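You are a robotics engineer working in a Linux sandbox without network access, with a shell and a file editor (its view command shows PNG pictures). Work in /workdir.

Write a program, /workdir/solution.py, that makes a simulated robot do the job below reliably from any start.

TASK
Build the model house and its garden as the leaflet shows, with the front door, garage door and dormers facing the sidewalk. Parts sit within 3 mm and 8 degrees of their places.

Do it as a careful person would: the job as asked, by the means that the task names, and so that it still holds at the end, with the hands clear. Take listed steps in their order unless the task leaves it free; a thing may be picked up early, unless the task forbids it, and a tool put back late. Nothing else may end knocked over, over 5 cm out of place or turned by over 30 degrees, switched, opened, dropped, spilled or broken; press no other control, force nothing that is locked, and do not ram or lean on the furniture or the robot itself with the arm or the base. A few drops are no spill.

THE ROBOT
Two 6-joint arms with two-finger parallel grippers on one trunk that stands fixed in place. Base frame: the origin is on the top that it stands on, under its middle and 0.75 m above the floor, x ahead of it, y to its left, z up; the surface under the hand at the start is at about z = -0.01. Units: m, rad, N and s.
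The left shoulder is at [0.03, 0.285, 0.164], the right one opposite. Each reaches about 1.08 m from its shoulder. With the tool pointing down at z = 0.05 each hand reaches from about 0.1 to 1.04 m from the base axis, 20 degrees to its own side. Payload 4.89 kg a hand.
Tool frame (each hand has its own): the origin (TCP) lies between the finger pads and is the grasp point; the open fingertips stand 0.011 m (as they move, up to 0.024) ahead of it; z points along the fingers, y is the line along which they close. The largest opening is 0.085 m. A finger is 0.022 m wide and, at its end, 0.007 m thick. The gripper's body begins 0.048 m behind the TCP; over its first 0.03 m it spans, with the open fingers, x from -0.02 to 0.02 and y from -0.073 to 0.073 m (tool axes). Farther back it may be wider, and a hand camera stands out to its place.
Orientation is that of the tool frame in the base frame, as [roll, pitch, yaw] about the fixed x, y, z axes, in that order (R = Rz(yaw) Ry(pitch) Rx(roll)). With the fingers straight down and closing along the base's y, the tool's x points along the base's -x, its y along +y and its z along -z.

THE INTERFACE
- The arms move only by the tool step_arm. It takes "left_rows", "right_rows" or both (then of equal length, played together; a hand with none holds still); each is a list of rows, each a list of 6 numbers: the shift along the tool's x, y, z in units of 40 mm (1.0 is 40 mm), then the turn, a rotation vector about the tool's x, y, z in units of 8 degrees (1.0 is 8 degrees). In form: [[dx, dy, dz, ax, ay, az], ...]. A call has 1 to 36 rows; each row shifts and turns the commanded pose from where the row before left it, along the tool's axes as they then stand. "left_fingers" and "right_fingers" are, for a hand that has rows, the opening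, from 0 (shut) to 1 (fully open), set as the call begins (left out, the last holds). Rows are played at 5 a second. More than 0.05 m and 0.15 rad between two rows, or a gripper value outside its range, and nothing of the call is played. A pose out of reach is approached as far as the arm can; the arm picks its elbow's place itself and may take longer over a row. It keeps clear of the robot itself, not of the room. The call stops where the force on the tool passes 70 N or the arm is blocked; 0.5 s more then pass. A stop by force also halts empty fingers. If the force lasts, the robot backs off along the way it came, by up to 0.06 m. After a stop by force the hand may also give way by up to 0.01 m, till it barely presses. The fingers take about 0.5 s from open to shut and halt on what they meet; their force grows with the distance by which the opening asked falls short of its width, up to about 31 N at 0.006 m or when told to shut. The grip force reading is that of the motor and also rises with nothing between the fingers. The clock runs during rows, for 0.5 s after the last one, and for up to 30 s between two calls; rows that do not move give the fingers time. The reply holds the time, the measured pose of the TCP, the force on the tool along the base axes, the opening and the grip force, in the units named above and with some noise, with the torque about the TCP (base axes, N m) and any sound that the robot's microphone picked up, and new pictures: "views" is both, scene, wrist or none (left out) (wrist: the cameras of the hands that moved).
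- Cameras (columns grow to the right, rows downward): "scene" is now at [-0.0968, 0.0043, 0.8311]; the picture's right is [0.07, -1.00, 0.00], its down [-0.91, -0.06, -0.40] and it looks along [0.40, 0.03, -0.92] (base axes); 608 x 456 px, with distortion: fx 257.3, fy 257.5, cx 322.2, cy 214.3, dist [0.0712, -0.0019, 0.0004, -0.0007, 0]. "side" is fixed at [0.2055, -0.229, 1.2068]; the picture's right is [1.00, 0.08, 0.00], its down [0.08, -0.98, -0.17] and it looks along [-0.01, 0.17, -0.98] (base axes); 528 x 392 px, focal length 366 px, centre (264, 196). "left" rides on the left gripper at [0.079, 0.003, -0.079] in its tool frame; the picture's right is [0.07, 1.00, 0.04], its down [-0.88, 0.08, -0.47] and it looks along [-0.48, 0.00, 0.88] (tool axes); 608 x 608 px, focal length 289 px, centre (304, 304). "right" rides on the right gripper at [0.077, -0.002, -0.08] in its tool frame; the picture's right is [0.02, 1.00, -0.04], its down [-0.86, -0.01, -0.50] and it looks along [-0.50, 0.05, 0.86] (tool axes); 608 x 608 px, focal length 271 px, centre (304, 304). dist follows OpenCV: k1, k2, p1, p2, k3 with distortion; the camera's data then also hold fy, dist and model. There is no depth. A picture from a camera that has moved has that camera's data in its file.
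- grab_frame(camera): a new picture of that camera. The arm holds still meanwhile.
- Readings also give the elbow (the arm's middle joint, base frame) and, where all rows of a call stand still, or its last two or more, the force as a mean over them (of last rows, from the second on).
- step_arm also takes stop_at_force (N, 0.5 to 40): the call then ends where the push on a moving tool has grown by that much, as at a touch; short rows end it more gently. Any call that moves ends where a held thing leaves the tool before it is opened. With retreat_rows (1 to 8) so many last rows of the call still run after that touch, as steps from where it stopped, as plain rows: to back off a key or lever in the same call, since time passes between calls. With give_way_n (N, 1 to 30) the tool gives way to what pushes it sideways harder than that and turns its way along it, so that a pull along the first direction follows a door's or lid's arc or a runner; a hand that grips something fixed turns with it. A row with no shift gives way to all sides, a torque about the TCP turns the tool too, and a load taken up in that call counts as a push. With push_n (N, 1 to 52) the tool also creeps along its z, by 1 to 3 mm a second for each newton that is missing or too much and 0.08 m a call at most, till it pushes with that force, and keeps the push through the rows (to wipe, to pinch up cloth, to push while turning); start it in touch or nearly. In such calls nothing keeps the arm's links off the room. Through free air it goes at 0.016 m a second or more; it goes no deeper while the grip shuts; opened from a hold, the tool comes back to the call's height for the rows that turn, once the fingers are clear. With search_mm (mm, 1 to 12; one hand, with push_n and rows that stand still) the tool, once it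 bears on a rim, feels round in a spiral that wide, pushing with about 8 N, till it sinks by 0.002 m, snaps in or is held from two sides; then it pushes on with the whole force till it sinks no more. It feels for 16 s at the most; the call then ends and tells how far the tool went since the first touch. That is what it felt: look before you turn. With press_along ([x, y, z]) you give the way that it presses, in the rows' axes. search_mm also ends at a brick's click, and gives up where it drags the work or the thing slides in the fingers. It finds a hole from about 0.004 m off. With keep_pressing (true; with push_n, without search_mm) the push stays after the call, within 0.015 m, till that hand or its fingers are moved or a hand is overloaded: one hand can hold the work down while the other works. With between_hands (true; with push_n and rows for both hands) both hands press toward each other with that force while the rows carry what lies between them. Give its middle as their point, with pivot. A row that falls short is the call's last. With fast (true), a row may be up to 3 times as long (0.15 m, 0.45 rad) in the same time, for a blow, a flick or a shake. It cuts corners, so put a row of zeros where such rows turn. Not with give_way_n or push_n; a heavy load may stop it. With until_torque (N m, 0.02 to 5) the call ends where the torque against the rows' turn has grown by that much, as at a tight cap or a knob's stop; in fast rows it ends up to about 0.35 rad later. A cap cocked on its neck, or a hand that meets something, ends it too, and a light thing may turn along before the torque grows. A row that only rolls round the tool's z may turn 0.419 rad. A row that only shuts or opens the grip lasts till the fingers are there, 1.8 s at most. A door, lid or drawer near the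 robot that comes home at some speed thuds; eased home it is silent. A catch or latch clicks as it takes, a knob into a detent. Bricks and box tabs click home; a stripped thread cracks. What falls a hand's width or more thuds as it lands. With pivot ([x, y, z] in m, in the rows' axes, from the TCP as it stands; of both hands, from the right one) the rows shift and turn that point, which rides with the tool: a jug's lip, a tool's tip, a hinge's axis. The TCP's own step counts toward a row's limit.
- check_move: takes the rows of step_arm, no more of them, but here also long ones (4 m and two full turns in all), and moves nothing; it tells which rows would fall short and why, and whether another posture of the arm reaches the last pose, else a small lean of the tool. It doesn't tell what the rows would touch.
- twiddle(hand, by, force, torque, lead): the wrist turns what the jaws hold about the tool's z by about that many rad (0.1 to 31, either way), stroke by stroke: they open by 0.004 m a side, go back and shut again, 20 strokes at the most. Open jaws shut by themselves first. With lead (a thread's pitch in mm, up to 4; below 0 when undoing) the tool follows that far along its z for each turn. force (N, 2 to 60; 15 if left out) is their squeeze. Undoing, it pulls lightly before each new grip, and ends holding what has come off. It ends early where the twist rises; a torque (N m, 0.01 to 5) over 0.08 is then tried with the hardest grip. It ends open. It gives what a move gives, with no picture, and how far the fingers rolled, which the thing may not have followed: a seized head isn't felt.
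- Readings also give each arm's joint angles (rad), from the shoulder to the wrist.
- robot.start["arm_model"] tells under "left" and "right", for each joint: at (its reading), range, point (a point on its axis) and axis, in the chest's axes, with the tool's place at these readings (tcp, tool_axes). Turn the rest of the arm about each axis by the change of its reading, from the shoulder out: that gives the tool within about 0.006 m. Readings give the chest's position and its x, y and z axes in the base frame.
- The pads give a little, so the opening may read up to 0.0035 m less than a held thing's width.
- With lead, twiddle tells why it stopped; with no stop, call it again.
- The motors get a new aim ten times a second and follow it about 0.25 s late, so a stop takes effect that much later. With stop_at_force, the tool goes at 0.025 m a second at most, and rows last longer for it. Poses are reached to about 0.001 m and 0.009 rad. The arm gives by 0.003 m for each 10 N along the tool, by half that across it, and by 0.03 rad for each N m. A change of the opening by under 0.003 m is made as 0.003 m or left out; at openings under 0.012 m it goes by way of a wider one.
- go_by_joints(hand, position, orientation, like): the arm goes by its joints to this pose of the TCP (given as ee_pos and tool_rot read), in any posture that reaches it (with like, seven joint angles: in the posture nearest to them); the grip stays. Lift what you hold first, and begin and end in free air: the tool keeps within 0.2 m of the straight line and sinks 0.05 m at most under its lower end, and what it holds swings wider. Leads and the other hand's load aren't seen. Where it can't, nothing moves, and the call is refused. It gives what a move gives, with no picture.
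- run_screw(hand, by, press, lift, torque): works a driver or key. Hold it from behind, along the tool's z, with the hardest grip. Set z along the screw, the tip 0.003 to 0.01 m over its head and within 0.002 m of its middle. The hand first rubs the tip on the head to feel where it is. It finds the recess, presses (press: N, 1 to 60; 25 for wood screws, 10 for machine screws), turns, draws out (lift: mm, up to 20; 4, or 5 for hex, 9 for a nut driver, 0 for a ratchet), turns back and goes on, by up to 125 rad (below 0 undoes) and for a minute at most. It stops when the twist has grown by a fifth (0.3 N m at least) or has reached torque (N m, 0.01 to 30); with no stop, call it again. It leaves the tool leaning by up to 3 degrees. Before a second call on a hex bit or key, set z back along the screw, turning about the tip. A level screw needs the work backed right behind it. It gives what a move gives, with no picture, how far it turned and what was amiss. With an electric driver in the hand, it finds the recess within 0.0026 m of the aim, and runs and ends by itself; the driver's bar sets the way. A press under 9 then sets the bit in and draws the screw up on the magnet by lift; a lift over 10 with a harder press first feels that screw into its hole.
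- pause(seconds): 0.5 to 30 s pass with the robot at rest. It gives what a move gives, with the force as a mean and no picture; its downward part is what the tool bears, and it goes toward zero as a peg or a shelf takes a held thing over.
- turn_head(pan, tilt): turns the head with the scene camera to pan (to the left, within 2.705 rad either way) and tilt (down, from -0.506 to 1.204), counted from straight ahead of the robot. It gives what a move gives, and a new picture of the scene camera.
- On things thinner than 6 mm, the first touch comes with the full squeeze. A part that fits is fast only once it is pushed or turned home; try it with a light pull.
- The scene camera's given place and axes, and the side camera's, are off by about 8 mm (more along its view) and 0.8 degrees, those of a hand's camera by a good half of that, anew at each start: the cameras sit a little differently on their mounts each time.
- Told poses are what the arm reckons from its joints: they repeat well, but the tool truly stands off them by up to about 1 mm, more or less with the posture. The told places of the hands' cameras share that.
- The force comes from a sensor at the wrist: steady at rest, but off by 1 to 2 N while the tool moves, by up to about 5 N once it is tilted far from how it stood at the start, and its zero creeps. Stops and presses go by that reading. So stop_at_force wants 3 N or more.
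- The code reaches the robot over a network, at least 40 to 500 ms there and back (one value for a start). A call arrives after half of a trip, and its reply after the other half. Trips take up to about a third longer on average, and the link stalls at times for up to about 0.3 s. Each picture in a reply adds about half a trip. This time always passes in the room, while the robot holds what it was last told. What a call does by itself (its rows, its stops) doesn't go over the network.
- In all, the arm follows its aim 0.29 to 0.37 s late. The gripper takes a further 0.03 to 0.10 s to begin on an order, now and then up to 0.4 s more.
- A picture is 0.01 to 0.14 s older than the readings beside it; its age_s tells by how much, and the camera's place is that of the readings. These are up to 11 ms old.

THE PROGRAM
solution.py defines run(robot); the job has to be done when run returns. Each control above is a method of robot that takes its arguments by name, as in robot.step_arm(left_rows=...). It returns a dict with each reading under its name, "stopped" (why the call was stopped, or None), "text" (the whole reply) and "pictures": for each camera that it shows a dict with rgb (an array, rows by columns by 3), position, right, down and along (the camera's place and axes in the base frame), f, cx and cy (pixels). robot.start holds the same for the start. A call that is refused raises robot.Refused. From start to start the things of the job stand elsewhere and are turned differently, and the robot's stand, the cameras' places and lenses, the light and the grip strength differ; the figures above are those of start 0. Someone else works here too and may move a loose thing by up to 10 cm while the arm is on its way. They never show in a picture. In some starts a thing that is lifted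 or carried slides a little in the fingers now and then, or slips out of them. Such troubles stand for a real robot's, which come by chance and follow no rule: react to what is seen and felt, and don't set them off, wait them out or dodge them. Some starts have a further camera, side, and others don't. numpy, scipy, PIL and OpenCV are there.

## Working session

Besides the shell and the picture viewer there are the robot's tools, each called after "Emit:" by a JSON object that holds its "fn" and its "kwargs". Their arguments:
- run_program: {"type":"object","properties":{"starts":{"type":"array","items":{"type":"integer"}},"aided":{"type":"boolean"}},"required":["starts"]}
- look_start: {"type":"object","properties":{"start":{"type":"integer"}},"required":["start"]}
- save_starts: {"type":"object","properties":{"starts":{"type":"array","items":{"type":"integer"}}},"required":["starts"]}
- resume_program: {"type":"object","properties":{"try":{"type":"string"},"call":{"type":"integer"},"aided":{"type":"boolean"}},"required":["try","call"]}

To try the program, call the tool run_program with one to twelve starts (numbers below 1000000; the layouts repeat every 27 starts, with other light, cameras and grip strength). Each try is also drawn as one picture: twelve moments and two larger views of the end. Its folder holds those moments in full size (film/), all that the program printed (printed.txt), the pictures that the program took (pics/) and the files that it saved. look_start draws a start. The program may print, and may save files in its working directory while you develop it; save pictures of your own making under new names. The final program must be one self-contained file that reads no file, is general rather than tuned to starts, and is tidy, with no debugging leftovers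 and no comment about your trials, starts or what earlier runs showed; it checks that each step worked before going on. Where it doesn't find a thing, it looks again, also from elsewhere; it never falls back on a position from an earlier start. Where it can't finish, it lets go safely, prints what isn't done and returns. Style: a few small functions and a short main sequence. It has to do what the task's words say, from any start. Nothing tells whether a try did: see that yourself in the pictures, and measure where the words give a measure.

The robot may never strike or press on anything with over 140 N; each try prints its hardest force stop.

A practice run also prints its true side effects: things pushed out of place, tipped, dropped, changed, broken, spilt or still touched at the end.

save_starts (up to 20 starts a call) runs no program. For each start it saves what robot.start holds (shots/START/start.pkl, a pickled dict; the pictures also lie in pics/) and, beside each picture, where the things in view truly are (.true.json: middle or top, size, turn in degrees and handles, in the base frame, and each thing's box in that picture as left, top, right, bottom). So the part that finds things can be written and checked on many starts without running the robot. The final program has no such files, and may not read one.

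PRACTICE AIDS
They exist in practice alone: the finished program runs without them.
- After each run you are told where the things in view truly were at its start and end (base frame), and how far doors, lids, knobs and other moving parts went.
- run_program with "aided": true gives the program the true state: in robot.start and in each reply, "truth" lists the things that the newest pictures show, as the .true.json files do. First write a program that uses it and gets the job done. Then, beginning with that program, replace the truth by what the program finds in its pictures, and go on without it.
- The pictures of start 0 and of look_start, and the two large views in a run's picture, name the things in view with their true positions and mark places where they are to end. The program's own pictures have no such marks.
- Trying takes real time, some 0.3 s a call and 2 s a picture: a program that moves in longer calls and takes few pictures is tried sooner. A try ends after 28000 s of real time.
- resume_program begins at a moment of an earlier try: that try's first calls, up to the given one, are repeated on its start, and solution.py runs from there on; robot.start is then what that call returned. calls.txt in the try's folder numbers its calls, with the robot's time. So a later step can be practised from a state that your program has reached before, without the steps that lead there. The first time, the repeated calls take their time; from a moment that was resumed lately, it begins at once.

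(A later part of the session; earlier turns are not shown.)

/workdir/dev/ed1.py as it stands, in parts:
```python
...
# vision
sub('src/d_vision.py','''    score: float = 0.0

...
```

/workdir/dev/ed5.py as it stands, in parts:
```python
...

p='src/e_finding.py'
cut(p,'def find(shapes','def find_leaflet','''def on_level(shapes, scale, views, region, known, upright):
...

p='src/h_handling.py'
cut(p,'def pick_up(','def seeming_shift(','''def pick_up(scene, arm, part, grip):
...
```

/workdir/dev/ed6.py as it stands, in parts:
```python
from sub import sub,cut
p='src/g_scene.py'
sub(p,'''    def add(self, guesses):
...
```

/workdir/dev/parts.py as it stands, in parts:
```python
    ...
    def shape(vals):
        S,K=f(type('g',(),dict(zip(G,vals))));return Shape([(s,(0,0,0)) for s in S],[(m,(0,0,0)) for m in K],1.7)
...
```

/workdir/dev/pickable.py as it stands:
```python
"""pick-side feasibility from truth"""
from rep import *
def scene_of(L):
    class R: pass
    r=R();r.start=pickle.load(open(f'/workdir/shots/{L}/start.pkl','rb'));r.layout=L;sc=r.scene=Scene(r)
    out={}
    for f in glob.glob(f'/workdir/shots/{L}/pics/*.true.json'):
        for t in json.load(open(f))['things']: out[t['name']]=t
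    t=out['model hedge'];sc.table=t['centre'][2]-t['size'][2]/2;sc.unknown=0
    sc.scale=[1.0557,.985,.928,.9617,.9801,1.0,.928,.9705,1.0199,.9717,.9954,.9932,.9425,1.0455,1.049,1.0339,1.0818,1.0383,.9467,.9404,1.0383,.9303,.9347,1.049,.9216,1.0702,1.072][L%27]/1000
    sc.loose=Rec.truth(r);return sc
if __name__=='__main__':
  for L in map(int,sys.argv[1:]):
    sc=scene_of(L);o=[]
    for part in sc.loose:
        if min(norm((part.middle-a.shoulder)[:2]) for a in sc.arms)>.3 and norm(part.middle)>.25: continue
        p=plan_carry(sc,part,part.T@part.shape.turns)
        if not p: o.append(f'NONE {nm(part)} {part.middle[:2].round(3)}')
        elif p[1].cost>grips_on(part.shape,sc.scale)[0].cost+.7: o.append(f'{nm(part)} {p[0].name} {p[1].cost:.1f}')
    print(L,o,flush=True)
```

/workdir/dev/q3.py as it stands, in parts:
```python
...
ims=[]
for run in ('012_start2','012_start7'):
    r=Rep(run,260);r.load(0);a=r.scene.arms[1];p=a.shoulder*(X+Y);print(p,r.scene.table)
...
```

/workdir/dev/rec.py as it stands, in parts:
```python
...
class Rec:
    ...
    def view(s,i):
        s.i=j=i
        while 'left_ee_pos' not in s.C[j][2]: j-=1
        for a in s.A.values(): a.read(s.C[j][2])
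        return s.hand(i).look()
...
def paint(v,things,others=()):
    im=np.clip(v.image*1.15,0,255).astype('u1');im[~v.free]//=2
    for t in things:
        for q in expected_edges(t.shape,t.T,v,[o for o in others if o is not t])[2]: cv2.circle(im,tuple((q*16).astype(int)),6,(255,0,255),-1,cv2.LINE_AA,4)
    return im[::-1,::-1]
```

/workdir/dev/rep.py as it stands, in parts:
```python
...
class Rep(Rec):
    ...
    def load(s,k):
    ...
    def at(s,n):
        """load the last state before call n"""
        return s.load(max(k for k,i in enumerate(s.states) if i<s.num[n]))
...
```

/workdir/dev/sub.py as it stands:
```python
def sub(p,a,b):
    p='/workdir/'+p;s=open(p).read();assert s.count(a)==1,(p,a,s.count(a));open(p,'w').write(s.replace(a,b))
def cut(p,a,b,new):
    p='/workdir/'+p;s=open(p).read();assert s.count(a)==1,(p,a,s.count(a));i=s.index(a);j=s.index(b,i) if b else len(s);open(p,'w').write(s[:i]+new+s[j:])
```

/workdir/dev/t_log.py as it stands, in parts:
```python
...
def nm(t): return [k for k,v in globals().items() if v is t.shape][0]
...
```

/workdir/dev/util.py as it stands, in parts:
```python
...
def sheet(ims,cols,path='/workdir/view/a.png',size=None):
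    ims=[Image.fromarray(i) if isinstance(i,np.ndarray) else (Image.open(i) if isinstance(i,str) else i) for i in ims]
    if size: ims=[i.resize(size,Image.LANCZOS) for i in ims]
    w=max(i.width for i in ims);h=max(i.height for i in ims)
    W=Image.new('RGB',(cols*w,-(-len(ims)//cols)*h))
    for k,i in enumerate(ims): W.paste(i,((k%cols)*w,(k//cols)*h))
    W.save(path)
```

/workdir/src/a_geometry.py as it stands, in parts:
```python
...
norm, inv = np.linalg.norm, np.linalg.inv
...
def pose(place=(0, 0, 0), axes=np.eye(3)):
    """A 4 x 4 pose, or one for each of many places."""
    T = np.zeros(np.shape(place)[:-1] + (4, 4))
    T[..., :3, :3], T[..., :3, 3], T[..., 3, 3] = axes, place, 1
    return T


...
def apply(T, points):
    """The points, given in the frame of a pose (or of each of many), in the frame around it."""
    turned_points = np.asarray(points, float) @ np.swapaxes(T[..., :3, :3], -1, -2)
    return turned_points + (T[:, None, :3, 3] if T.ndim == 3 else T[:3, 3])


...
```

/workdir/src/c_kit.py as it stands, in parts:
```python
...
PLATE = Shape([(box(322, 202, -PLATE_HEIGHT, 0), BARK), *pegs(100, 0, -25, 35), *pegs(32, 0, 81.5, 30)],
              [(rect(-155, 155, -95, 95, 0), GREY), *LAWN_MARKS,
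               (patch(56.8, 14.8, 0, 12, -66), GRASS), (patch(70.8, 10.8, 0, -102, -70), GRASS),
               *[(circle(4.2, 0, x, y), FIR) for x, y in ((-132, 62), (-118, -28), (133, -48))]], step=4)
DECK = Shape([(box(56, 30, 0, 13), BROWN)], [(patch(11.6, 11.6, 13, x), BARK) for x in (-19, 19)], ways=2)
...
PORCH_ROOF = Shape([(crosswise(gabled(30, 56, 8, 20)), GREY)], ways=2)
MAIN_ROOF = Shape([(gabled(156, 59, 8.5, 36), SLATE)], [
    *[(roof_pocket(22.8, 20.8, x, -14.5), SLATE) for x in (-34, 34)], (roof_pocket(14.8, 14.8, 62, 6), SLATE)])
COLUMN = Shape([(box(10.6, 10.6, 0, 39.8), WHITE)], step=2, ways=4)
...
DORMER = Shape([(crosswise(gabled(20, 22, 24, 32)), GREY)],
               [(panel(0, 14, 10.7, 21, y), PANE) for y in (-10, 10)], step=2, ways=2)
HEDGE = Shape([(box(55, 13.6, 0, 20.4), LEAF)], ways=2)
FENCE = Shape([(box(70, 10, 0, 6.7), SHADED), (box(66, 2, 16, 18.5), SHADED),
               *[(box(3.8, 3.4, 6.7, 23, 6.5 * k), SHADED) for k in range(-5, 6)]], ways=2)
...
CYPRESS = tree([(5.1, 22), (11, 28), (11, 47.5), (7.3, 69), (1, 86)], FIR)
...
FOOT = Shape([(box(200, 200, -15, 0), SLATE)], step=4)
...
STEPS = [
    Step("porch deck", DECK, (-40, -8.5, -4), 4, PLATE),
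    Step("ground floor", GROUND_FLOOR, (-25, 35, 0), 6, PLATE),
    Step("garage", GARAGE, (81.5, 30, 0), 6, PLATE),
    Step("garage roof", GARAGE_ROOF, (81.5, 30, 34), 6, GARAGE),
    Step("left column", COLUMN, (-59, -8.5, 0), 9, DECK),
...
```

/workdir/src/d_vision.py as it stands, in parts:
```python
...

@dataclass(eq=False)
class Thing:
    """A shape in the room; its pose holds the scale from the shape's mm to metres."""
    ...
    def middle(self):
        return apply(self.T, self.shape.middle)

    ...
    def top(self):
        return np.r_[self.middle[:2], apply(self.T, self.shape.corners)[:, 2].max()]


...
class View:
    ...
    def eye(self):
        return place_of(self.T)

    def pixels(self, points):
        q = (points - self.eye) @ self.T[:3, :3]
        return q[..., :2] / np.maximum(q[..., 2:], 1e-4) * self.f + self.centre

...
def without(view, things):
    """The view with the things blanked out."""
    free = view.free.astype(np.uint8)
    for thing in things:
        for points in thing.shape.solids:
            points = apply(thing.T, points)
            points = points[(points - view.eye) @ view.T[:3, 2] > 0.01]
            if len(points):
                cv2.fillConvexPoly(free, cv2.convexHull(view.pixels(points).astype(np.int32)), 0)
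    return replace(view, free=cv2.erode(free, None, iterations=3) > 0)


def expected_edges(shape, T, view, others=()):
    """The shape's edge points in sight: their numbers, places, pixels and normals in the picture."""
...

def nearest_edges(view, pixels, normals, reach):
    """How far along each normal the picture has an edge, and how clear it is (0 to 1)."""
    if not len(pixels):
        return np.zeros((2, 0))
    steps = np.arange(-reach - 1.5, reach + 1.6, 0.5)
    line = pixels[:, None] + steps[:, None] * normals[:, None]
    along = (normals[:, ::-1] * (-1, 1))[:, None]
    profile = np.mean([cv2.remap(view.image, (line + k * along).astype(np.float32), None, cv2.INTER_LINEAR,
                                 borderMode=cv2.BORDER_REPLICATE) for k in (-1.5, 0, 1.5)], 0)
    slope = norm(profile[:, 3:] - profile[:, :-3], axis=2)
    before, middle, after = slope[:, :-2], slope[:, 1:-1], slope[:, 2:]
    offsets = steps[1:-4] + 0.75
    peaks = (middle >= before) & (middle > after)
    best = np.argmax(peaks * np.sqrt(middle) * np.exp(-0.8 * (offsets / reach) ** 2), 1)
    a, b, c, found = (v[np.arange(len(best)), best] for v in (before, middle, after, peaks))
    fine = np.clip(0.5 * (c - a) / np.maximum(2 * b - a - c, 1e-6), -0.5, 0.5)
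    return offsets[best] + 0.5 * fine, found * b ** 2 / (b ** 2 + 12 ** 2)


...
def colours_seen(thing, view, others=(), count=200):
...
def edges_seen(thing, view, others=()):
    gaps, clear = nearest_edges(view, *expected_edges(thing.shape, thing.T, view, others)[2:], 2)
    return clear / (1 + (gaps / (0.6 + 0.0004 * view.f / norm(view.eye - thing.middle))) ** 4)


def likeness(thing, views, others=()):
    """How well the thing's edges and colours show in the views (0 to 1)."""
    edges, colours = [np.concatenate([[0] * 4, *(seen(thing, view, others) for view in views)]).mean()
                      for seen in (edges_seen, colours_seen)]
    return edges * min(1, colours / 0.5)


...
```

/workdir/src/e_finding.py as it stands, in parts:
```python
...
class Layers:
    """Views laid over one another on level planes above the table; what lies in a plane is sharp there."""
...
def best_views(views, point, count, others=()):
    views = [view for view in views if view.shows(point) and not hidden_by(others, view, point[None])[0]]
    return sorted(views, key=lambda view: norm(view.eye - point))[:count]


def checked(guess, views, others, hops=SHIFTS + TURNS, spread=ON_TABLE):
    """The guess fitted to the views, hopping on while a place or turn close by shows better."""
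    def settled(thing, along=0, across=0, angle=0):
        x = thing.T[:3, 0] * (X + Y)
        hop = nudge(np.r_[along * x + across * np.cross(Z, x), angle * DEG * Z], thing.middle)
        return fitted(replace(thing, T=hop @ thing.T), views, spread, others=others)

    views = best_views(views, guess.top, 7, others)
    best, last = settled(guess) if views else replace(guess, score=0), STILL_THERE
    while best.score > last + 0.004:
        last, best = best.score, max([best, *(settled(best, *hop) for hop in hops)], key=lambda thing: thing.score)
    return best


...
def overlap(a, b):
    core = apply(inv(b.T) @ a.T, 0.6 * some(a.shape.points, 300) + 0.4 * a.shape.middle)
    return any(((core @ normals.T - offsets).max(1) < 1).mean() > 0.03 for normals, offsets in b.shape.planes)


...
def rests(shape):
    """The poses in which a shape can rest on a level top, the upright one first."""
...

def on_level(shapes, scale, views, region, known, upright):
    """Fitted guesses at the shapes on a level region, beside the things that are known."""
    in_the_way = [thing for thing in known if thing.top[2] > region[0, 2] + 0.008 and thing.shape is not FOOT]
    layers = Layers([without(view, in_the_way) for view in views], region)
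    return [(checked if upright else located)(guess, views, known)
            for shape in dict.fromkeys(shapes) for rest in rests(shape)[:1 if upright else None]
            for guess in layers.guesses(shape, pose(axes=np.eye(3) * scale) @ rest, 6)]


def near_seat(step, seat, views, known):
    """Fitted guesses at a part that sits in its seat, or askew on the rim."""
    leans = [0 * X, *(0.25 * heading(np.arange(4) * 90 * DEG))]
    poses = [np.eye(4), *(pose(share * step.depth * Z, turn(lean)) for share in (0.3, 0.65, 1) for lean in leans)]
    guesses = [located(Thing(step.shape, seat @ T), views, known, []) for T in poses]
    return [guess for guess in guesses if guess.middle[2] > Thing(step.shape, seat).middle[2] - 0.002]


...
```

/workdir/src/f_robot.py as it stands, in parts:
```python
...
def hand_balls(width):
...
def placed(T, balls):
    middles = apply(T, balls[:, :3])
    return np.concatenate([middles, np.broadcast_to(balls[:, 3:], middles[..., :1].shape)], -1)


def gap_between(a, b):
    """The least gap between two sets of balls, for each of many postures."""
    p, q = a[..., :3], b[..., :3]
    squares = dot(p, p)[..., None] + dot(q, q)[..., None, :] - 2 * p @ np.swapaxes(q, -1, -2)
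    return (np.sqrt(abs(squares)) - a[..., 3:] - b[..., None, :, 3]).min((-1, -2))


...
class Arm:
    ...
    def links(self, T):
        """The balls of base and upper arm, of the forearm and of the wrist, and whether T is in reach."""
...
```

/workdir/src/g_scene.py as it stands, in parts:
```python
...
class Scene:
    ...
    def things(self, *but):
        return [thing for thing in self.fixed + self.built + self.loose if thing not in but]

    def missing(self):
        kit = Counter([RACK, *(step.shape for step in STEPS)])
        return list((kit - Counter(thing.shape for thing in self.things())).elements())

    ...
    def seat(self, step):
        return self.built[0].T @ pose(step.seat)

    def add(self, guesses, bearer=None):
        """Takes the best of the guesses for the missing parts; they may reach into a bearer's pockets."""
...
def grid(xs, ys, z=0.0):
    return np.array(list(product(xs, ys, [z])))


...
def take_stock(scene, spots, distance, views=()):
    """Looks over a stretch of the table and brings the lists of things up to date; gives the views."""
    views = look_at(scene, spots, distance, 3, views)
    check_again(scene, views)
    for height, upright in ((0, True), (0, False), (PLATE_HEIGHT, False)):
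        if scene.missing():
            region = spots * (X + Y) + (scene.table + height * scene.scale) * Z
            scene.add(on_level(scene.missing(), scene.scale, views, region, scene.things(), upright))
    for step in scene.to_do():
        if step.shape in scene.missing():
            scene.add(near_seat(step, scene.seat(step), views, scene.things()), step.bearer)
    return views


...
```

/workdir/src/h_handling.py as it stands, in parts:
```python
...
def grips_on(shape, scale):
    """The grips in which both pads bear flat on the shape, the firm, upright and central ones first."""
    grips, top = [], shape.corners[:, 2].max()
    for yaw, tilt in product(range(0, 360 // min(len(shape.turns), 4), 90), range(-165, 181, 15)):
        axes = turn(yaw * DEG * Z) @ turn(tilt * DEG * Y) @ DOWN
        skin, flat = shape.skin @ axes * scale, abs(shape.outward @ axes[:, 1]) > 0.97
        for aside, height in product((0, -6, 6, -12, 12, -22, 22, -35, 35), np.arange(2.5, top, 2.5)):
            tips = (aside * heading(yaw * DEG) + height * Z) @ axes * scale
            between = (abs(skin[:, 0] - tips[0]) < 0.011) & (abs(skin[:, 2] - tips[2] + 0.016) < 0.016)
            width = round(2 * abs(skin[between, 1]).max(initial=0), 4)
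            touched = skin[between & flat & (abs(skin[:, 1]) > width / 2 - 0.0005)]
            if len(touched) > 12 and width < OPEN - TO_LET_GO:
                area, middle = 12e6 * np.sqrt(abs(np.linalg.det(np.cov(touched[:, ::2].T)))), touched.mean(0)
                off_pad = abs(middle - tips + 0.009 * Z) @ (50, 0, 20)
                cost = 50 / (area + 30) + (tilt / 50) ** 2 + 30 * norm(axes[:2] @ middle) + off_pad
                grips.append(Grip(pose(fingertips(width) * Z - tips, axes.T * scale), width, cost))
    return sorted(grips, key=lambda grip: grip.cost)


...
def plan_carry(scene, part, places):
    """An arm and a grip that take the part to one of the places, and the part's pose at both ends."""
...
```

```bash
cd /workdir/dev; cat > q5.py <<'E'
from pickable import *
import re
sc=scene_of(4);arm=sc.arms[1];D=pickle.load(open('../runs/013_start4/base.pkl','rb'));print(D[0][-1]['text'][:400])
other=np.vstack(arm.other.links(arm.other.parked)[:2])
for w,yaw,tilt,ang,z,P,o in D:
    m=re.search(r'rows? (\d+)',o['text'])
    if not m: print(w,yaw,tilt,ang,z,o['text'][:50]);continue
    H=P[int(m[1]):][:1];upper,fore,wrist,fine=arm.links(H)
    hand = placed(H, np.array([(0, 0, -0.11, 0.05), (0.085, 0, -0.092, 0.022), (-0.05, 0, -0.1, 0.025),*product([0], (-0.05, 0.05), (-0.075, -0.04, -0.005), [0.025])]))
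    print(w,yaw,tilt,ang,z,m[1],[round(1e3*gap_between(a,other)[0]) for a in (hand,placed(H,hand_balls(w)),wrist,fore)],end=' | ')
E
python3 q5.py
```

```text
right hand would fall short: row 18, 19, 20, 21, 22, 23, 24, 25, 26, 27, 28, 29, 30, 31, 32, 33, 34, 35 (row 18: the arm would meet the robot's body; short by 0.007 m and 0.0 rad; no clear posture reaches the last pose from here)
0.07 14 0 -90 0.022 18 [25, 27, 57, 208] | 0.07 14 0 -90 0.07 21 [10, 13, 44, 211] | 0.07 14 0 -50 0.022 18 [30, 33, 57, 227] | 0.07 14 0 -50 0.12 22 [11, 14, 56, 246] | 0.07 14 -30 -90 0.022 1 [166, 174, 221, 329] | 0.07 14 -30 -90 0.07 1 [166, 173, 221, 336] | 0.07 14 -30 -50 0.022 14 [33, 33, 58, 202] | 0.07 14 -30 -50 0.12 20 [2, 3, 43, 198] | 0.07 59 0 -90 0.022 24 [6, 3, 27, 181] | 0.07 59 0 -90 0.07 25 [0, -3, 24, 194] | 0.07 59 0 -50 0.022 17 [32, 34, 62, 232] | 0.07 59 0 -50 0.12 22 [8, 10, 56, 246] | 0.07 59 -30 -90 0.022 1 [193, 203, 259, 410] | 0.07 59 -30 -90 0.07 1 [193, 203, 259, 412] | 0.07 59 -30 -50 0.022 19 [23, 35, 86, 263] | 0.07 59 -30 -50 0.12 24 [1, 11, 73, 252] | 0.07 104 0 -90 0.022 24 [-3, -1, 27, 181] | 0.07 104 0 -90 0.07 24 [-3, -2, 29, 198] | 0.07 104 0 -50 0.022 24 [3, 1, 27, 198] | 0.07 104 0 -50 0.12 26 [-1, 1, 39, 229] | 0.07 104 -30 -90 0.022 29 [20, 24, 71, 261] | 0.07 104 -30 -90 0.07 27 [30, 32, 81, 274] | 0.07 104 -30 -50 0.022 27 [19, 25, 78, 281] | 0.07 104 -30 -50 0.12 32 [-1, 2, 64, 270] | 0.025 14 0 -90 0.022 19 [20, 26, 52, 204] | 0.025 14 0 -90 0.07 22 [5, 11, 39, 207] | 0.025 14 0 -50 0.022 20 [20, 27, 47, 217] | 0.025 14 0 -50 0.12 23 [6, 12, 52, 242] | 0.025 14 -30 -90 0.022 1 [166, 183, 221, 329] | 0.025 14 -30 -90 0.07 1 [166, 183, 221, 336] | 0.025 14 -30 -50 0.022 15 [28, 35, 53, 197] | 0.025 14 -30 -50 0.12 20 [2, 8, 43, 198] | 0.025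 59 0 -90 0.022 24 [6, 3, 27, 181] | 0.025 59 0 -90 0.07 25 [0, -3, 24, 194] | 0.025 59 0 -50 0.022 19 [22, 28, 52, 222] | 0.025 59 0 -50 0.12 24 [-2, 3, 48, 238] | 0.025 59 -30 -90 0.022 1 [193, 211, 259, 410] | 0.025 59 -30 -90 0.07 1 [193, 210, 259, 412] | 0.025 59 -30 -50 0.022 22 [8, 36, 72, 248] | 0.025 59 -30 -50 0.12 27 [-13, 12, 61, 237] | 0.025 104 0 -90 0.022 24 [-3, -1, 27, 181] | 0.025 104 0 -90 0.07 24 [-3, -2, 29, 198] | 0.025 104 0 -50 0.022 24 [3, 1, 27, 198] | 0.025 104 0 -50 0.12 26 [-1, 1, 39, 229] | 0.025 104 -30 -90 0.022 30 [16, 16, 66, 256] | 0.025 104 -30 -90 0.07 27 [30, 29, 81, 274] | 0.025 104 -30 -50 0.022 27 [19, 28, 78, 281] | 0.025 104 -30 -50 0.12 32 [-1, 1, 64, 270] | 
```

```bash
cd /workdir/dev; python3 - <<'E'
from sub import *
sub('src/h_handling.py',"(0, -6, 6, -12, 12, -22, 22, -35, 35)","(0, -6, 6, -12, 12, -22, 22, -35, 35, -50, 50, -64, 64)")
E
cat > q6.py <<'E'
from rep import *
r=Rep('012_start4',330);r.at(259);sc=r.scene;st=STEPS[8];part=[t for t in sc.loose if t.shape is MAIN_ROOF][0]
t=time.time();p=plan_carry(sc,part,sc.seat(st)@st.shape.turns);print(time.time()-t)
arm,g,a,b=p;print(arm.name,g.cost,a@inv(g.hold),b@inv(g.hold))
E
python3 q6.py; grep -n -m3 -B3 -A3 'hover 0' ../runs/012_start3/log.txt >/dev/null; grep -n -B3 -A2 -m2 'hover 0 ' ../runs/012_start3/log.txt | cut -c1-160;  grep -n -B3 -A2 -m2 'released FENCE' ../runs/012_start3/log.txt | cut -c1-160
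```

```text
1.3872675895690918
right 2.354146145317878 [[-0.972 -0.237  0.     0.026]
 [-0.237  0.972  0.     0.259]
 [ 0.     0.    -1.     0.022]
 [ 0.     0.     0.     1.   ]] [[ 0.097  0.995  0.     0.352]
 [ 0.995 -0.097  0.     0.16 ]
 [ 0.     0.    -1.     0.11 ]
 [ 0.     0.     0.     1.   ]]
598-[95] ===== right round tree
599-[96]   #419 left 26 t 1250.8 [0.0919, -0.2893, 0.0871] F [-0.5, 1.9, -0.2] w 0.0468  
600-[96]   #420 grab_frame {'camera': 'left'}
601:[96] hover 0 [0. 0. 0.]
602-[96] SETBACK a part is no longer where it was
603-[96]   #421 left 6 t 1254.5 [0.1203, -0.2589, 0.1495] F [-1.0, 0.7, -0.2] w 0.0852  
--
629-[99] ===== right round tree
630-[100]   #445 left 19 t 1303.6 [0.089, -0.288, 0.0848] F [-0.8, 1.3, -0.1] w 0.0464  
631-[100]   #446 grab_frame {'camera': 'left'}
632:[100] hover 0 [0. 0. 0.]
633-[100] SETBACK a part is no longer where it was
634-[101]   #447 left 6 t 1307.3 [0.0931, -0.2635, 0.1697] F [-0.3, 1.0, -1.2] w 0.0852  
529-[88]   #373 right 5 t 1109.5 [0.2754, 0.0335, 0.0373] F [-1.7, -1.6, -0.6] w 0.008  
530-[88]   #374 right 5 t 1111.6 [0.2756, 0.0335, 0.0727] F [-1.2, -1.0, -1.3] w 0.008  
531-[88]   #375 grab_frame {'camera': 'right'}
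532:[88] released FENCE True 0 [0. 0. 0.] [-0.  0.  0.]
533-[88]   #376 right 5 t 1114.7 [0.2754, 0.0333, 0.1024] F [-1.9, -0.1, -0.6] w 0.008  
534-[88]   #377 right 7 t 1117.4 [0.2706, 0.0439, 0.169] F [-1.9, -0.1, -0.6] w 0.0852  
```

```bash
cd /workdir/dev; python3 - <<'E'
from sub import *
sub('src/e_finding.py',"    views = best_views(views, guess.top, 7, others)\n","    views = best_views(views, guess.top, 7, others) if len(views) > 1 else views\n")
E
cat > q7.py <<'E'
from rep import *
from util import sheet
ims=[]
for run,p in (('012_start2',(0.592,-0.433,0.005)),('012_start7',(0.1927,-0.3836,0.005))):
    r=Rep(run,260);r.load(0);p=np.array(p);sc=r.scene
    V=[r.view(i) for i in r.pics if i<r.states[0]][1:]
    G=on_level([FENCE],sc.scale,V,grid(p[0]+np.r_[-.1,.1],p[1]+np.r_[-.1,.1],sc.table),sc.fixed+sc.built,True)
    G.sort(key=lambda t:-t.score);print([(round(t.score,2),t.middle.round(3)) for t in G]);t=G[0]
    for v in best_views(V,t.top,6):
        print(round(norm(v.eye-p),2),edges_seen(t,v).mean().round(2),colours_seen(t,v).mean().round(2),end=' | ')
        u,w=v.pixels(p).astype(int)
        for th in ([],[t]):
          im=np.pad(paint(v,th)[::-1,::-1],((50,50),(50,50),(0,0)))[w:w+100,u:u+100]
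          ims.append(cv2.resize(im,None,fx=2,fy=2))
sheet(ims,6)
E
python3 q7.py
```

```text
[(np.float64(0.48), array([ 0.593, -0.432,  0.005])), (np.float64(0.2), array([ 0.55 , -0.348,  0.005])), (np.float64(0.15), array([ 0.52 , -0.35 ,  0.005]))]
0.24 0.56 0.83 | 0.24 0.66 0.74 | 0.26 0.45 0.62 | 0.27 0.37 0.79 | 0.29 0.57 0.79 | 0.32 0.52 0.75 | [(np.float64(0.58), array([ 0.193, -0.384,  0.005])), (np.float64(0.17), array([ 0.167, -0.437,  0.005])), (np.float64(0.17), array([ 0.275, -0.317,  0.005])), (np.float64(0.16), array([ 0.167, -0.393,  0.005])), (np.float64(0.15), array([ 0.167, -0.409,  0.005])), (np.float64(0.13), array([ 0.253, -0.298,  0.005]))]
0.32 0.67 0.71 | 0.32 0.65 0.76 | 0.33 0.58 0.7 | 0.35 0.63 0.72 | 0.39 0.61 0.79 | 0.4 0.49 0.77 | 
```

View /workdir/view/a.png

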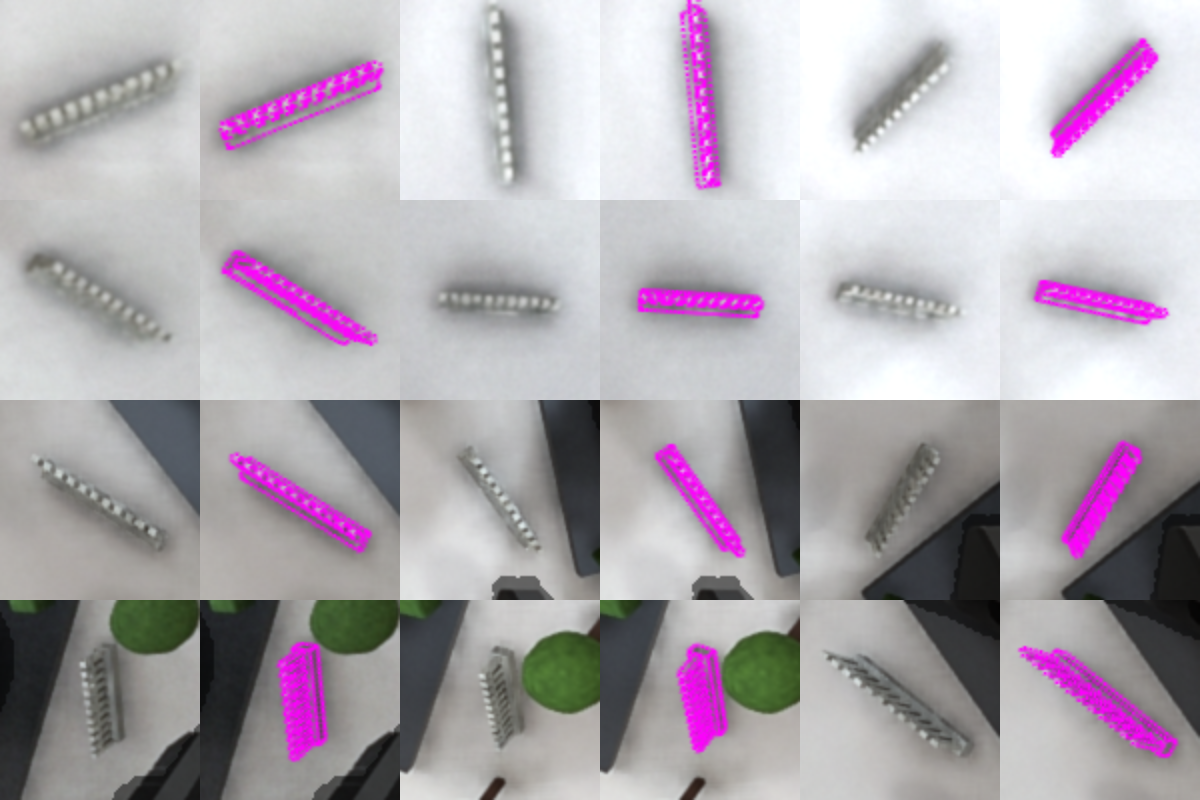

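```bash
cd /workdir/dev; cat > cand.py <<'E'
"""all candidates of a survey -> /tmp/cand_RUN.pkl"""
from rep import *
def survey_of(run):
    r=Rep(run,260);r.load(0);V=[r.view(i) for i in r.pics if i<r.states[0]][1:45];return r,V
if __name__=='__main__':
  for run in sys.argv[1:]:
    r,V=survey_of(run);sc=r.scene;sc.loose=[];shapes=sc.missing();reg=sc.top*(X+Y)+sc.table*Z
    G=on_level(shapes,sc.scale,V,reg,sc.things(),True);core.FOUND=.4;sc.add(G);true=list(sc.loose)
    G2=on_level(shapes,sc.scale,V,reg,sc.things(),False)
    G3=on_level(shapes,sc.scale,V,apply(sc.built[0].T,PLATE.corners*(1.3,1.3,0)),sc.things(),False)
    G4=[g for st in STEPS for g in near_seat(st,sc.seat(st),V,sc.things())]
    pickle.dump([[(nm(t),t.T,t.score) for t in g] for g in (true,G,G2,G3,G4)],open(f'/tmp/cand_{run}.pkl','wb'))
    print(run,len(true),sorted((round(t.score,2).item(),nm(t)) for t in true)[:4],flush=True)
E
(python3 cand.py 012_start2 012_start7 012_start4 > /tmp/c0 2>&1 &) ; timeout 570 python3 cand.py 012_start6 012_start8 012_start3 > /tmp/c1 2>&1; cat /tmp/c0 /tmp/c1
```

```text
012_start2 18 [(0.42, 'FENCE'), (0.55, 'DORMER'), (0.55, 'PORCH_ROOF'), (0.59, 'DORMER')]
012_start6 17 [(0.52, 'DECK'), (0.59, 'DORMER'), (0.6, 'COLUMN'), (0.61, 'DORMER')]
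```

```bash
cd /workdir/dev; (python3 cand.py 012_start8 012_start3 > /tmp/c1 2>&1 &); cat > cand2.py <<'E'
from cand import *
from util import sheet
ims=[]
for run in sys.argv[1:]:
    r,V=survey_of(run);sc=r.scene;old=sc.loose
    true,*GS=[[Thing(getattr(core,n),T,s) for n,T,s in g] for g in pickle.load(open(f'/tmp/cand_{run}.pkl','rb'))]
    print(run,[nm(t) for t in old if all(norm(t.middle-u.middle)>.005 for u in true)])
    true+=[t for t in old if t.shape is FENCE]
    for k,G in enumerate(GS):
        F=[g for g in G if g.score>.3 and not any(overlap(g,o) for o in true+sc.fixed+sc.built[:k<3] if o.shape is not FOOT)]
        F.sort(key=lambda t:-t.score);print('  ',k,[(nm(t),round(t.score,2).item()) for t in F[:5]])
        for t in F[:3]:
            for v in best_views(V,t.top,1):
                u,w=v.pixels(t.middle).astype(int);im=np.pad(paint(v,[t])[::-1,::-1],((150,150),(150,150),(0,0)))[w+100:w+200,u+100:u+200];ims.append(cv2.resize(im,None,fx=1.7,fy=1.7))
sheet(ims,7)
E
python3 cand2.py 012_start2 012_start6 $(ls /tmp/cand_012_start7.pkl >/dev/null 2>&1 && echo 012_start7)
```

```text
012_start2 ['HEDGE']
   0 []
   1 [('MAIN_ROOF', 0.67), ('MAIN_ROOF', 0.56), ('MAIN_ROOF', 0.52), ('FENCE', 0.48), ('MAIN_ROOF', 0.45)]
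   2 [('HEDGE', 0.41), ('FENCE', 0.35), ('FENCE', 0.34), ('FENCE', 0.34), ('HEDGE', 0.33)]
   3 [('HEDGE', 0.41), ('HEDGE', 0.41)]
012_start6 ['FENCE']
   0 []
   1 [('COLUMN', 0.53), ('FENCE', 0.48), ('FENCE', 0.41), ('COLUMN', 0.41), ('PORCH_ROOF', 0.38)]
   2 [('HEDGE', 0.41), ('HEDGE', 0.41), ('COLUMN', 0.34), ('PORCH_ROOF', 0.34), ('HEDGE', 0.33)]
   3 [('HEDGE', 0.46), ('HEDGE', 0.46), ('HEDGE', 0.42), ('HEDGE', 0.41), ('HEDGE', 0.41)]
```

View /workdir/view/a.png

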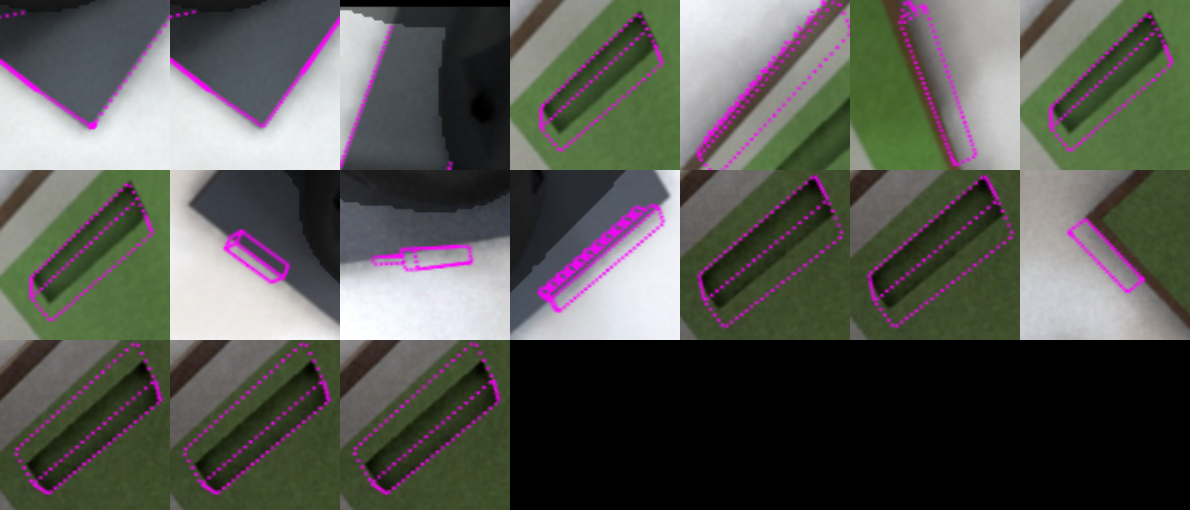

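```bash
cd /workdir/dev; pkill -f cand.py; python3 - <<'E'
from sub import *
sub('src/d_vision.py',"def nearest_edges(",'''def without_edges(view, things):
    """The view with the things' edges blanked out, so that they aren't taken for those of something else."""
    free = view.free.astype(np.uint8)
    for thing in things:
        _, _, pixels, normals = expected_edges(thing.shape, thing.T, view, things)
        strokes = pixels[:, None] + normals[:, None, ::-1] * [(3, -3), (-3, 3)]
        cv2.polylines(free, np.rint(strokes).astype(np.int32), False, 0, 3)
    return replace(view, free=free > 0)


def nearest_edges(''')
cut('src/e_finding.py',"def on_level(","def near_seat(",'''def on_level(shapes, scale, views, region, known, upright):
    """Fitted guesses at the shapes on a level region, beside the things that are known."""
    level = region[0, 2]
    in_the_way = [thing for thing in known if thing.top[2] > level + 0.008 and thing.shape is not FOOT]
    layers = Layers([without(view, in_the_way) for view in views], region)
    guesses = [(checked if upright else located)(guess, views, known)
               for shape in dict.fromkeys(shapes) for rest in rests(shape)[:1 if upright else None]
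               for guess in layers.guesses(shape, pose(axes=np.eye(3) * scale) @ rest, 6)]
    return [guess for guess in guesses if apply(guess.T, guess.shape.corners)[:, 2].min() > level - 0.004]


''')
sub('src/d_vision.py',"""    free = view.free.astype(np.uint8)
    for thing in things:
        for points in thing.shape.solids:""","""    free = np.ones_like(view.free, np.uint8)
    for thing in things:
        for points in thing.shape.solids:""")
sub('src/d_vision.py',"free=cv2.erode(free, None, iterations=3) > 0)","free=view.free & (cv2.erode(free, None, iterations=3) > 0))")
sub('src/d_vision.py',"(b ** 2 + 12 ** 2)","(b ** 2 + FAINT ** 2)")
sub('src/d_vision.py',"@dataclass(eq=False)\nclass Thing","FAINT = 12\n\n\n@dataclass(eq=False)\nclass Thing")
E
sed -n '/^def on_level/,/^def sits/p' ../src/e_finding.py | tail -14
cat > q8.py <<'E'
from cand import *
from util import sheet
ims=[]
for run in sys.argv[1:]:
    r,V=survey_of(run);sc=r.scene;f=[t for t in sc.loose if t.shape is FENCE]
    p=f[0].middle if f else np.array((0.592,-0.433,0.005))
    for known in (sc.fixed+sc.built,sc.things(*f)):
        W=[without_edges(v,known) for v in V]
        L=Layers([without(v,[t for t in known if t.shape is not FOOT]) for v in W],sc.top*(X+Y)+sc.table*Z)
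        G=L.guesses(FENCE,pose(axes=np.eye(3)*sc.scale)@rests(FENCE)[0],20)
        print(run,p.round(3),[(k,len(G)) for k,g in enumerate(G) if norm(g.middle-p)<.02],[g.middle[:2].round(2).tolist() for g in G[:5]])
E
python3 q8.py 012_start6 012_start2 012_start7 012_start3
```

```text
               for shape in dict.fromkeys(shapes) for rest in rests(shape)[:1 if upright else None]
               for guess in layers.guesses(shape, pose(axes=np.eye(3) * scale) @ rest, 6)]
    return [guess for guess in guesses if apply(guess.T, guess.shape.corners)[:, 2].min() > level - 0.004]


def near_seat(step, seat, views, known):
    """Fitted guesses at a part that sits in its seat, or askew on the rim."""
    leans = [0 * X, *(0.25 * heading(np.arange(4) * 90 * DEG))]
    poses = [np.eye(4), *(pose(share * step.depth * Z, turn(lean)) for share in (0.3, 0.65, 1) for lean in leans)]
    guesses = [located(Thing(step.shape, seat @ T), views, known, []) for T in poses]
    return [guess for guess in guesses if guess.middle[2] > Thing(step.shape, seat).middle[2] - 0.002]


def sits(thing, seat):
012_start6 [ 0.548 -0.309  0.002] [(6, 20)] [[0.26, 0.44], [0.18, -0.15], [0.49, 0.35], [0.46, 0.35], [0.41, -0.4]]
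012_start6 [ 0.548 -0.309  0.002] [(0, 20)] [[0.54, -0.31], [0.26, 0.42], [0.43, 0.11], [0.42, -0.1], [0.27, 0.39]]
012_start2 [ 0.592 -0.433  0.005] [(0, 20)] [[0.59, -0.43], [-0.05, 0.48], [0.5, 0.48], [0.51, 0.48], [0.32, -0.19]]
012_start2 [ 0.592 -0.433  0.005] [(0, 20)] [[0.59, -0.43], [-0.05, 0.48], [-0.05, 0.46], [0.42, 0.13], [0.41, 0.14]]
012_start7 [ 0.193 -0.384  0.005] [(3, 20)] [[0.3, 0.19], [0.31, 0.23], [0.24, 0.2], [0.19, -0.39], [0.24, 0.23]]
012_start7 [ 0.193 -0.384  0.005] [(0, 20)] [[0.19, -0.39], [0.31, 0.19], [0.59, 0.11], [0.82, 0.38], [0.46, -0.0]]
012_start3 [ 0.541 -0.34   0.003] [(2, 20)] [[0.64, 0.17], [0.6, 0.23], [0.54, -0.34], [0.43, 0.38], [0.46, 0.39]]
012_start3 [ 0.541 -0.34   0.003] [(0, 20)] [[0.54, -0.34], [0.3, 0.2], [0.29, 0.22], [0.29, 0.23], [0.45, 0.03]]
```

```bash
cd /workdir/dev; python3 - <<'E'
from sub import *
sub('src/e_finding.py',"    level = region[0, 2]\n","    level, views = region[0, 2], [without_edges(view, known) for view in views]\n")
sub('src/e_finding.py',"    leans = [0 * X,","    views = [without_edges(view, known) for view in views]\n    leans = [0 * X,")
sub('src/g_scene.py',"((0, True), (0, False),","((0, True), (0, True), (0, False),")
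sub('dev/cand.py',"sc.add(G);true=list(sc.loose)","sc.add(G);sc.add(on_level(sc.missing(),sc.scale,V,reg,sc.things(),True));true=list(sc.loose);shapes=[FENCE,COLUMN,HEDGE,DORMER,PORCH_ROOF,MAIN_ROOF,CYPRESS,DECK];G=on_level(shapes,sc.scale,V,reg,sc.things(),True)")
E
cat > cand2.py <<'E'
from cand import *
for run in sys.argv[1:]:
    r,V=survey_of(run);sc=r.scene
    true,*GS=[[Thing(getattr(core,n),T,s) for n,T,s in g] for g in pickle.load(open(f'/tmp/cand_{run}.pkl','rb'))]
    sc.loose=true;print(run,len(true))
    F=[g for k,G in enumerate(GS) for g in sorted([g for g in G if not any(overlap(g,o) for o in true+sc.fixed+sc.built[:k<3] if o.shape is not FOOT)],key=lambda t:-t.score)[:8]]
    W=[without_edges(v,sc.things()) for v in V];W0=[without_edges(v,sc.fixed+sc.built) for v in V]
    for core.FAINT,n in ((12,7),(9,7),(6,7),(4,7),(9,4)):
        f=lambda t,W:(round(likeness(t,best_views(W,t.top,n,sc.things(t)),sc.things(t)),2).item(),nm(t))
        print('  ',core.FAINT,n,sorted(f(t,W0) for t in true)[:3],sorted(f(t,W) for t in F)[::-1][:3])
E
(python3 cand.py 012_start2 012_start7 > /tmp/c0 2>&1 &) ; timeout 570 python3 cand.py 012_start6 012_start8 > /tmp/c1 2>&1; cat /tmp/c0 /tmp/c1
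```

```text
012_start2 18 [(0.48, 'FENCE'), (0.55, 'DORMER'), (0.55, 'PORCH_ROOF'), (0.59, 'DORMER')]
012_start6 18 [(0.52, 'DECK'), (0.53, 'FENCE'), (0.59, 'DORMER'), (0.6, 'COLUMN')]
012_start8 17 [(0.61, 'COLUMN'), (0.62, 'COLUMN'), (0.66, 'PORCH_ROOF'), (0.72, 'CYPRESS')]
```

```bash
cd /workdir/dev; python3 cand2.py 012_start2 012_start6 012_start8; cat /tmp/c0; python3 cand2.py 012_start7; python3 - <<'E'
import pickle
print([(n,round(s,2).item()) for n,T,s in pickle.load(open('/tmp/cand_012_start8.pkl','rb'))[0]])
E
grep found ../runs/012_start8/log.txt | head -18 | cut -c1-80 | tail -8
```

```text
012_start2 18
   12 7 [(0.01, 'FENCE'), (0.55, 'DORMER'), (0.55, 'PORCH_ROOF')] [(0.42, 'FENCE'), (0.42, 'FENCE'), (0.41, 'MAIN_ROOF')]
   9 7 [(0.02, 'FENCE'), (0.6, 'PORCH_ROOF'), (0.61, 'DORMER')] [(0.46, 'FENCE'), (0.46, 'FENCE'), (0.45, 'COLUMN')]
   6 7 [(0.03, 'FENCE'), (0.66, 'PORCH_ROOF'), (0.67, 'DORMER')] [(0.5, 'FENCE'), (0.5, 'FENCE'), (0.5, 'COLUMN')]
   4 7 [(0.05, 'FENCE'), (0.69, 'PORCH_ROOF'), (0.7, 'DORMER')] [(0.54, 'COLUMN'), (0.52, 'FENCE'), (0.52, 'FENCE')]
   9 4 [(0.02, 'FENCE'), (0.57, 'DORMER'), (0.58, 'COLUMN')] [(0.54, 'FENCE'), (0.54, 'FENCE'), (0.47, 'FENCE')]
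012_start6 18
   12 7 [(0.52, 'DECK'), (0.53, 'FENCE'), (0.59, 'DORMER')] [(0.33, 'PORCH_ROOF'), (0.29, 'MAIN_ROOF'), (0.23, 'MAIN_ROOF')]
   9 7 [(0.53, 'DECK'), (0.58, 'FENCE'), (0.63, 'COLUMN')] [(0.37, 'PORCH_ROOF'), (0.32, 'MAIN_ROOF'), (0.28, 'MAIN_ROOF')]
   6 7 [(0.55, 'DECK'), (0.63, 'FENCE'), (0.67, 'COLUMN')] [(0.44, 'PORCH_ROOF'), (0.36, 'MAIN_ROOF'), (0.34, 'MAIN_ROOF')]
   4 7 [(0.56, 'DECK'), (0.66, 'FENCE'), (0.69, 'COLUMN')] [(0.5, 'PORCH_ROOF'), (0.41, 'MAIN_ROOF'), (0.4, 'MAIN_ROOF')]
   9 4 [(0.56, 'PORCH_ROOF'), (0.58, 'DECK'), (0.61, 'FENCE')] [(0.37, 'PORCH_ROOF'), (0.32, 'PORCH_ROOF'), (0.32, 'PORCH_ROOF')]
012_start8 17
   12 7 [(0.61, 'COLUMN'), (0.62, 'COLUMN'), (0.68, 'PORCH_ROOF')] [(0.38, 'DECK'), (0.33, 'COLUMN'), (0.32, 'DECK')]
   9 7 [(0.67, 'COLUMN'), (0.67, 'COLUMN'), (0.73, 'PORCH_ROOF')] [(0.41, 'DECK'), (0.37, 'COLUMN'), (0.37, 'COLUMN')]
   6 7 [(0.72, 'COLUMN'), (0.72, 'COLUMN'), (0.78, 'PORCH_ROOF')] [(0.46, 'DECK'), (0.44, 'COLUMN'), (0.43, 'COLUMN')]
   4 7 [(0.75, 'COLUMN'), (0.76, 'COLUMN'), (0.8, 'CYPRESS')] [(0.51, 'DECK'), (0.49, 'COLUMN'), (0.48, 'COLUMN')]
   9 4 [(0.6, 'COLUMN'), (0.61, 'COLUMN'), (0.67, 'PORCH_ROOF')] [(0.45, 'DECK'), (0.42, 'DECK'), (0.38, 'COLUMN')]
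012_start2 18 [(0.48, 'FENCE'), (0.55, 'DORMER'), (0.55, 'PORCH_ROOF'), (0.59, 'DORMER')]
012_start7 18 [(0.58, 'FENCE'), (0.63, 'PORCH_ROOF'), (0.64, 'COLUMN'), (0.65, 'HEDGE')]
012_start7 18
   12 7 [(0.58, 'FENCE'), (0.64, 'COLUMN'), (0.67, 'PORCH_ROOF')] [(0.46, 'COLUMN'), (0.46, 'COLUMN'), (0.32, 'MAIN_ROOF')]
   9 7 [(0.63, 'FENCE'), (0.69, 'COLUMN'), (0.71, 'HEDGE')] [(0.5, 'COLUMN'), (0.5, 'COLUMN'), (0.36, 'MAIN_ROOF')]
   6 7 [(0.67, 'FENCE'), (0.73, 'COLUMN'), (0.75, 'HEDGE')] [(0.53, 'COLUMN'), (0.53, 'COLUMN'), (0.41, 'MAIN_ROOF')]
   4 7 [(0.7, 'FENCE'), (0.77, 'COLUMN'), (0.77, 'HEDGE')] [(0.56, 'COLUMN'), (0.56, 'COLUMN'), (0.45, 'MAIN_ROOF')]
   9 4 [(0.68, 'FENCE'), (0.69, 'PORCH_ROOF'), (0.71, 'HEDGE')] [(0.49, 'COLUMN'), (0.49, 'COLUMN'), (0.36, 'MAIN_ROOF')]
[('ROUND_TREE', 0.93), ('DECK', 0.88), ('GROUND_FLOOR', 0.84), ('UPPER_FLOOR', 0.82), ('ROUND_TREE', 0.82), ('HEDGE', 0.82), ('MAIN_ROOF', 0.8), ('GARAGE', 0.79), ('GARAGE_ROOF', 0.77), ('DORMER', 0.76), ('CHIMNEY', 0.74), ('DORMER', 0.72), ('FENCE', 0.72), ('CYPRESS', 0.72), ('PORCH_ROOF', 0.66), ('COLUMN', 0.62), ('COLUMN', 0.61)]
[37] found CHIMNEY 0.7418799759667147 [ 263.3061 -168.145    14.9676] [0. 0. 1.]
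[37] found DORMER 0.7248686846848635 [ 313.3488 -173.0196   12.4209] [0. 0. 1.]
[37] found CYPRESS 0.7242698481216938 [ 572.5615 -351.9435   39.9249] [0. 0. 1.]
[37] found FENCE 0.7220141288300327 [ 298.528  -294.7313    7.8369] [0. 0. 1.]
[37] found COLUMN 0.6633946171027816 [ 491.9189 -101.7636   16.3937] [0. 0. 1.]
[37] found PORCH_ROOF 0.6630346669810531 [ 179.5452 -178.3636    6.309 ] [0. 0. 
[37] found COLUMN 0.6131858423168358 [ 355.2468 -226.4696   16.3937] [0. 0. 1.]
[53] found RACK 0.7839040499329225 [ 438.116  -290.5791   31.5209] [0. 1. 0.]
```

```bash
cd /workdir/dev; cat > cand3.py <<'E'
from cand import *
from util import sheet
ims=[]
def show(t,V,n=3):
    o=[]
    for v in (best_views(V,t.top,n)*n)[:n]:
        u,w=v.pixels(t.middle).astype(int);im=np.pad(paint(v,[t])[::-1,::-1],((150,150),(150,150),(0,0)))[w+100:w+200,u+100:u+200];ims.append(cv2.resize(im,None,fx=2,fy=2))
    for v in best_views(V,t.top,7,sc.things(t)):
        e,c=edges_seen(t,v,sc.things(t)),colours_seen(t,v,sc.things(t));o.append('%d:%.2f/%.2f'%(len(e),e.sum()/(len(e)+.01),c.sum()/(len(c)+.01)))
    print(nm(t),round(t.score,2),t.middle.round(3),o)
for run in ('012_start2','012_start6','012_start7'):
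    r,V=survey_of(run);sc=r.scene
    true,*GS=[[Thing(getattr(core,n),T,s) for n,T,s in g] for g in pickle.load(open(f'/tmp/cand_{run}.pkl','rb'))]
    sc.loose=true
    F=[g for k,G in enumerate(GS) for g in G if not any(overlap(g,o) for o in true+sc.fixed+sc.built[:k<3] if o.shape is not FOOT)]
    show(min(true,key=lambda t:t.score),V)
    show(max(F,key=lambda t:t.score),[without_edges(v,sc.things()) for v in V])
sheet(ims,6)
E
python3 cand3.py
```

```text
FENCE 0.48 [-0.042  0.488  0.005] ['246:0.34/0.50', '315:0.10/0.36', '209:0.40/0.50']
FENCE 0.42 [ 0.593 -0.432  0.005] ['336:0.46/0.64', '245:0.60/0.78', '219:0.52/0.76', '294:0.46/0.76', '290:0.31/0.73', '294:0.43/0.67', '346:0.27/0.56']
DECK 0.52 [ 0.493 -0.079 -0.003] ['97:0.79/0.37', '157:0.85/0.31', '140:0.78/0.36', '140:0.89/0.33', '107:0.73/0.23', '157:0.70/0.33', '131:0.75/0.38']
PORCH_ROOF 0.33 [ 0.049 -0.527  0.017] ['94:0.34/0.53']
FENCE 0.58 [ 0.193 -0.384  0.005] ['224:0.67/0.72', '221:0.64/0.76', '331:0.58/0.70', '313:0.64/0.72', '299:0.61/0.79', '302:0.49/0.77', '198:0.42/0.61']
COLUMN 0.46 [0.576 0.1   0.013] ['62:0.63/0.77', '46:0.47/0.76', '52:0.33/0.16', '57:0.42/0.80', '56:0.53/0.75', '50:0.35/0.27', '37:0.53/0.77']
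```

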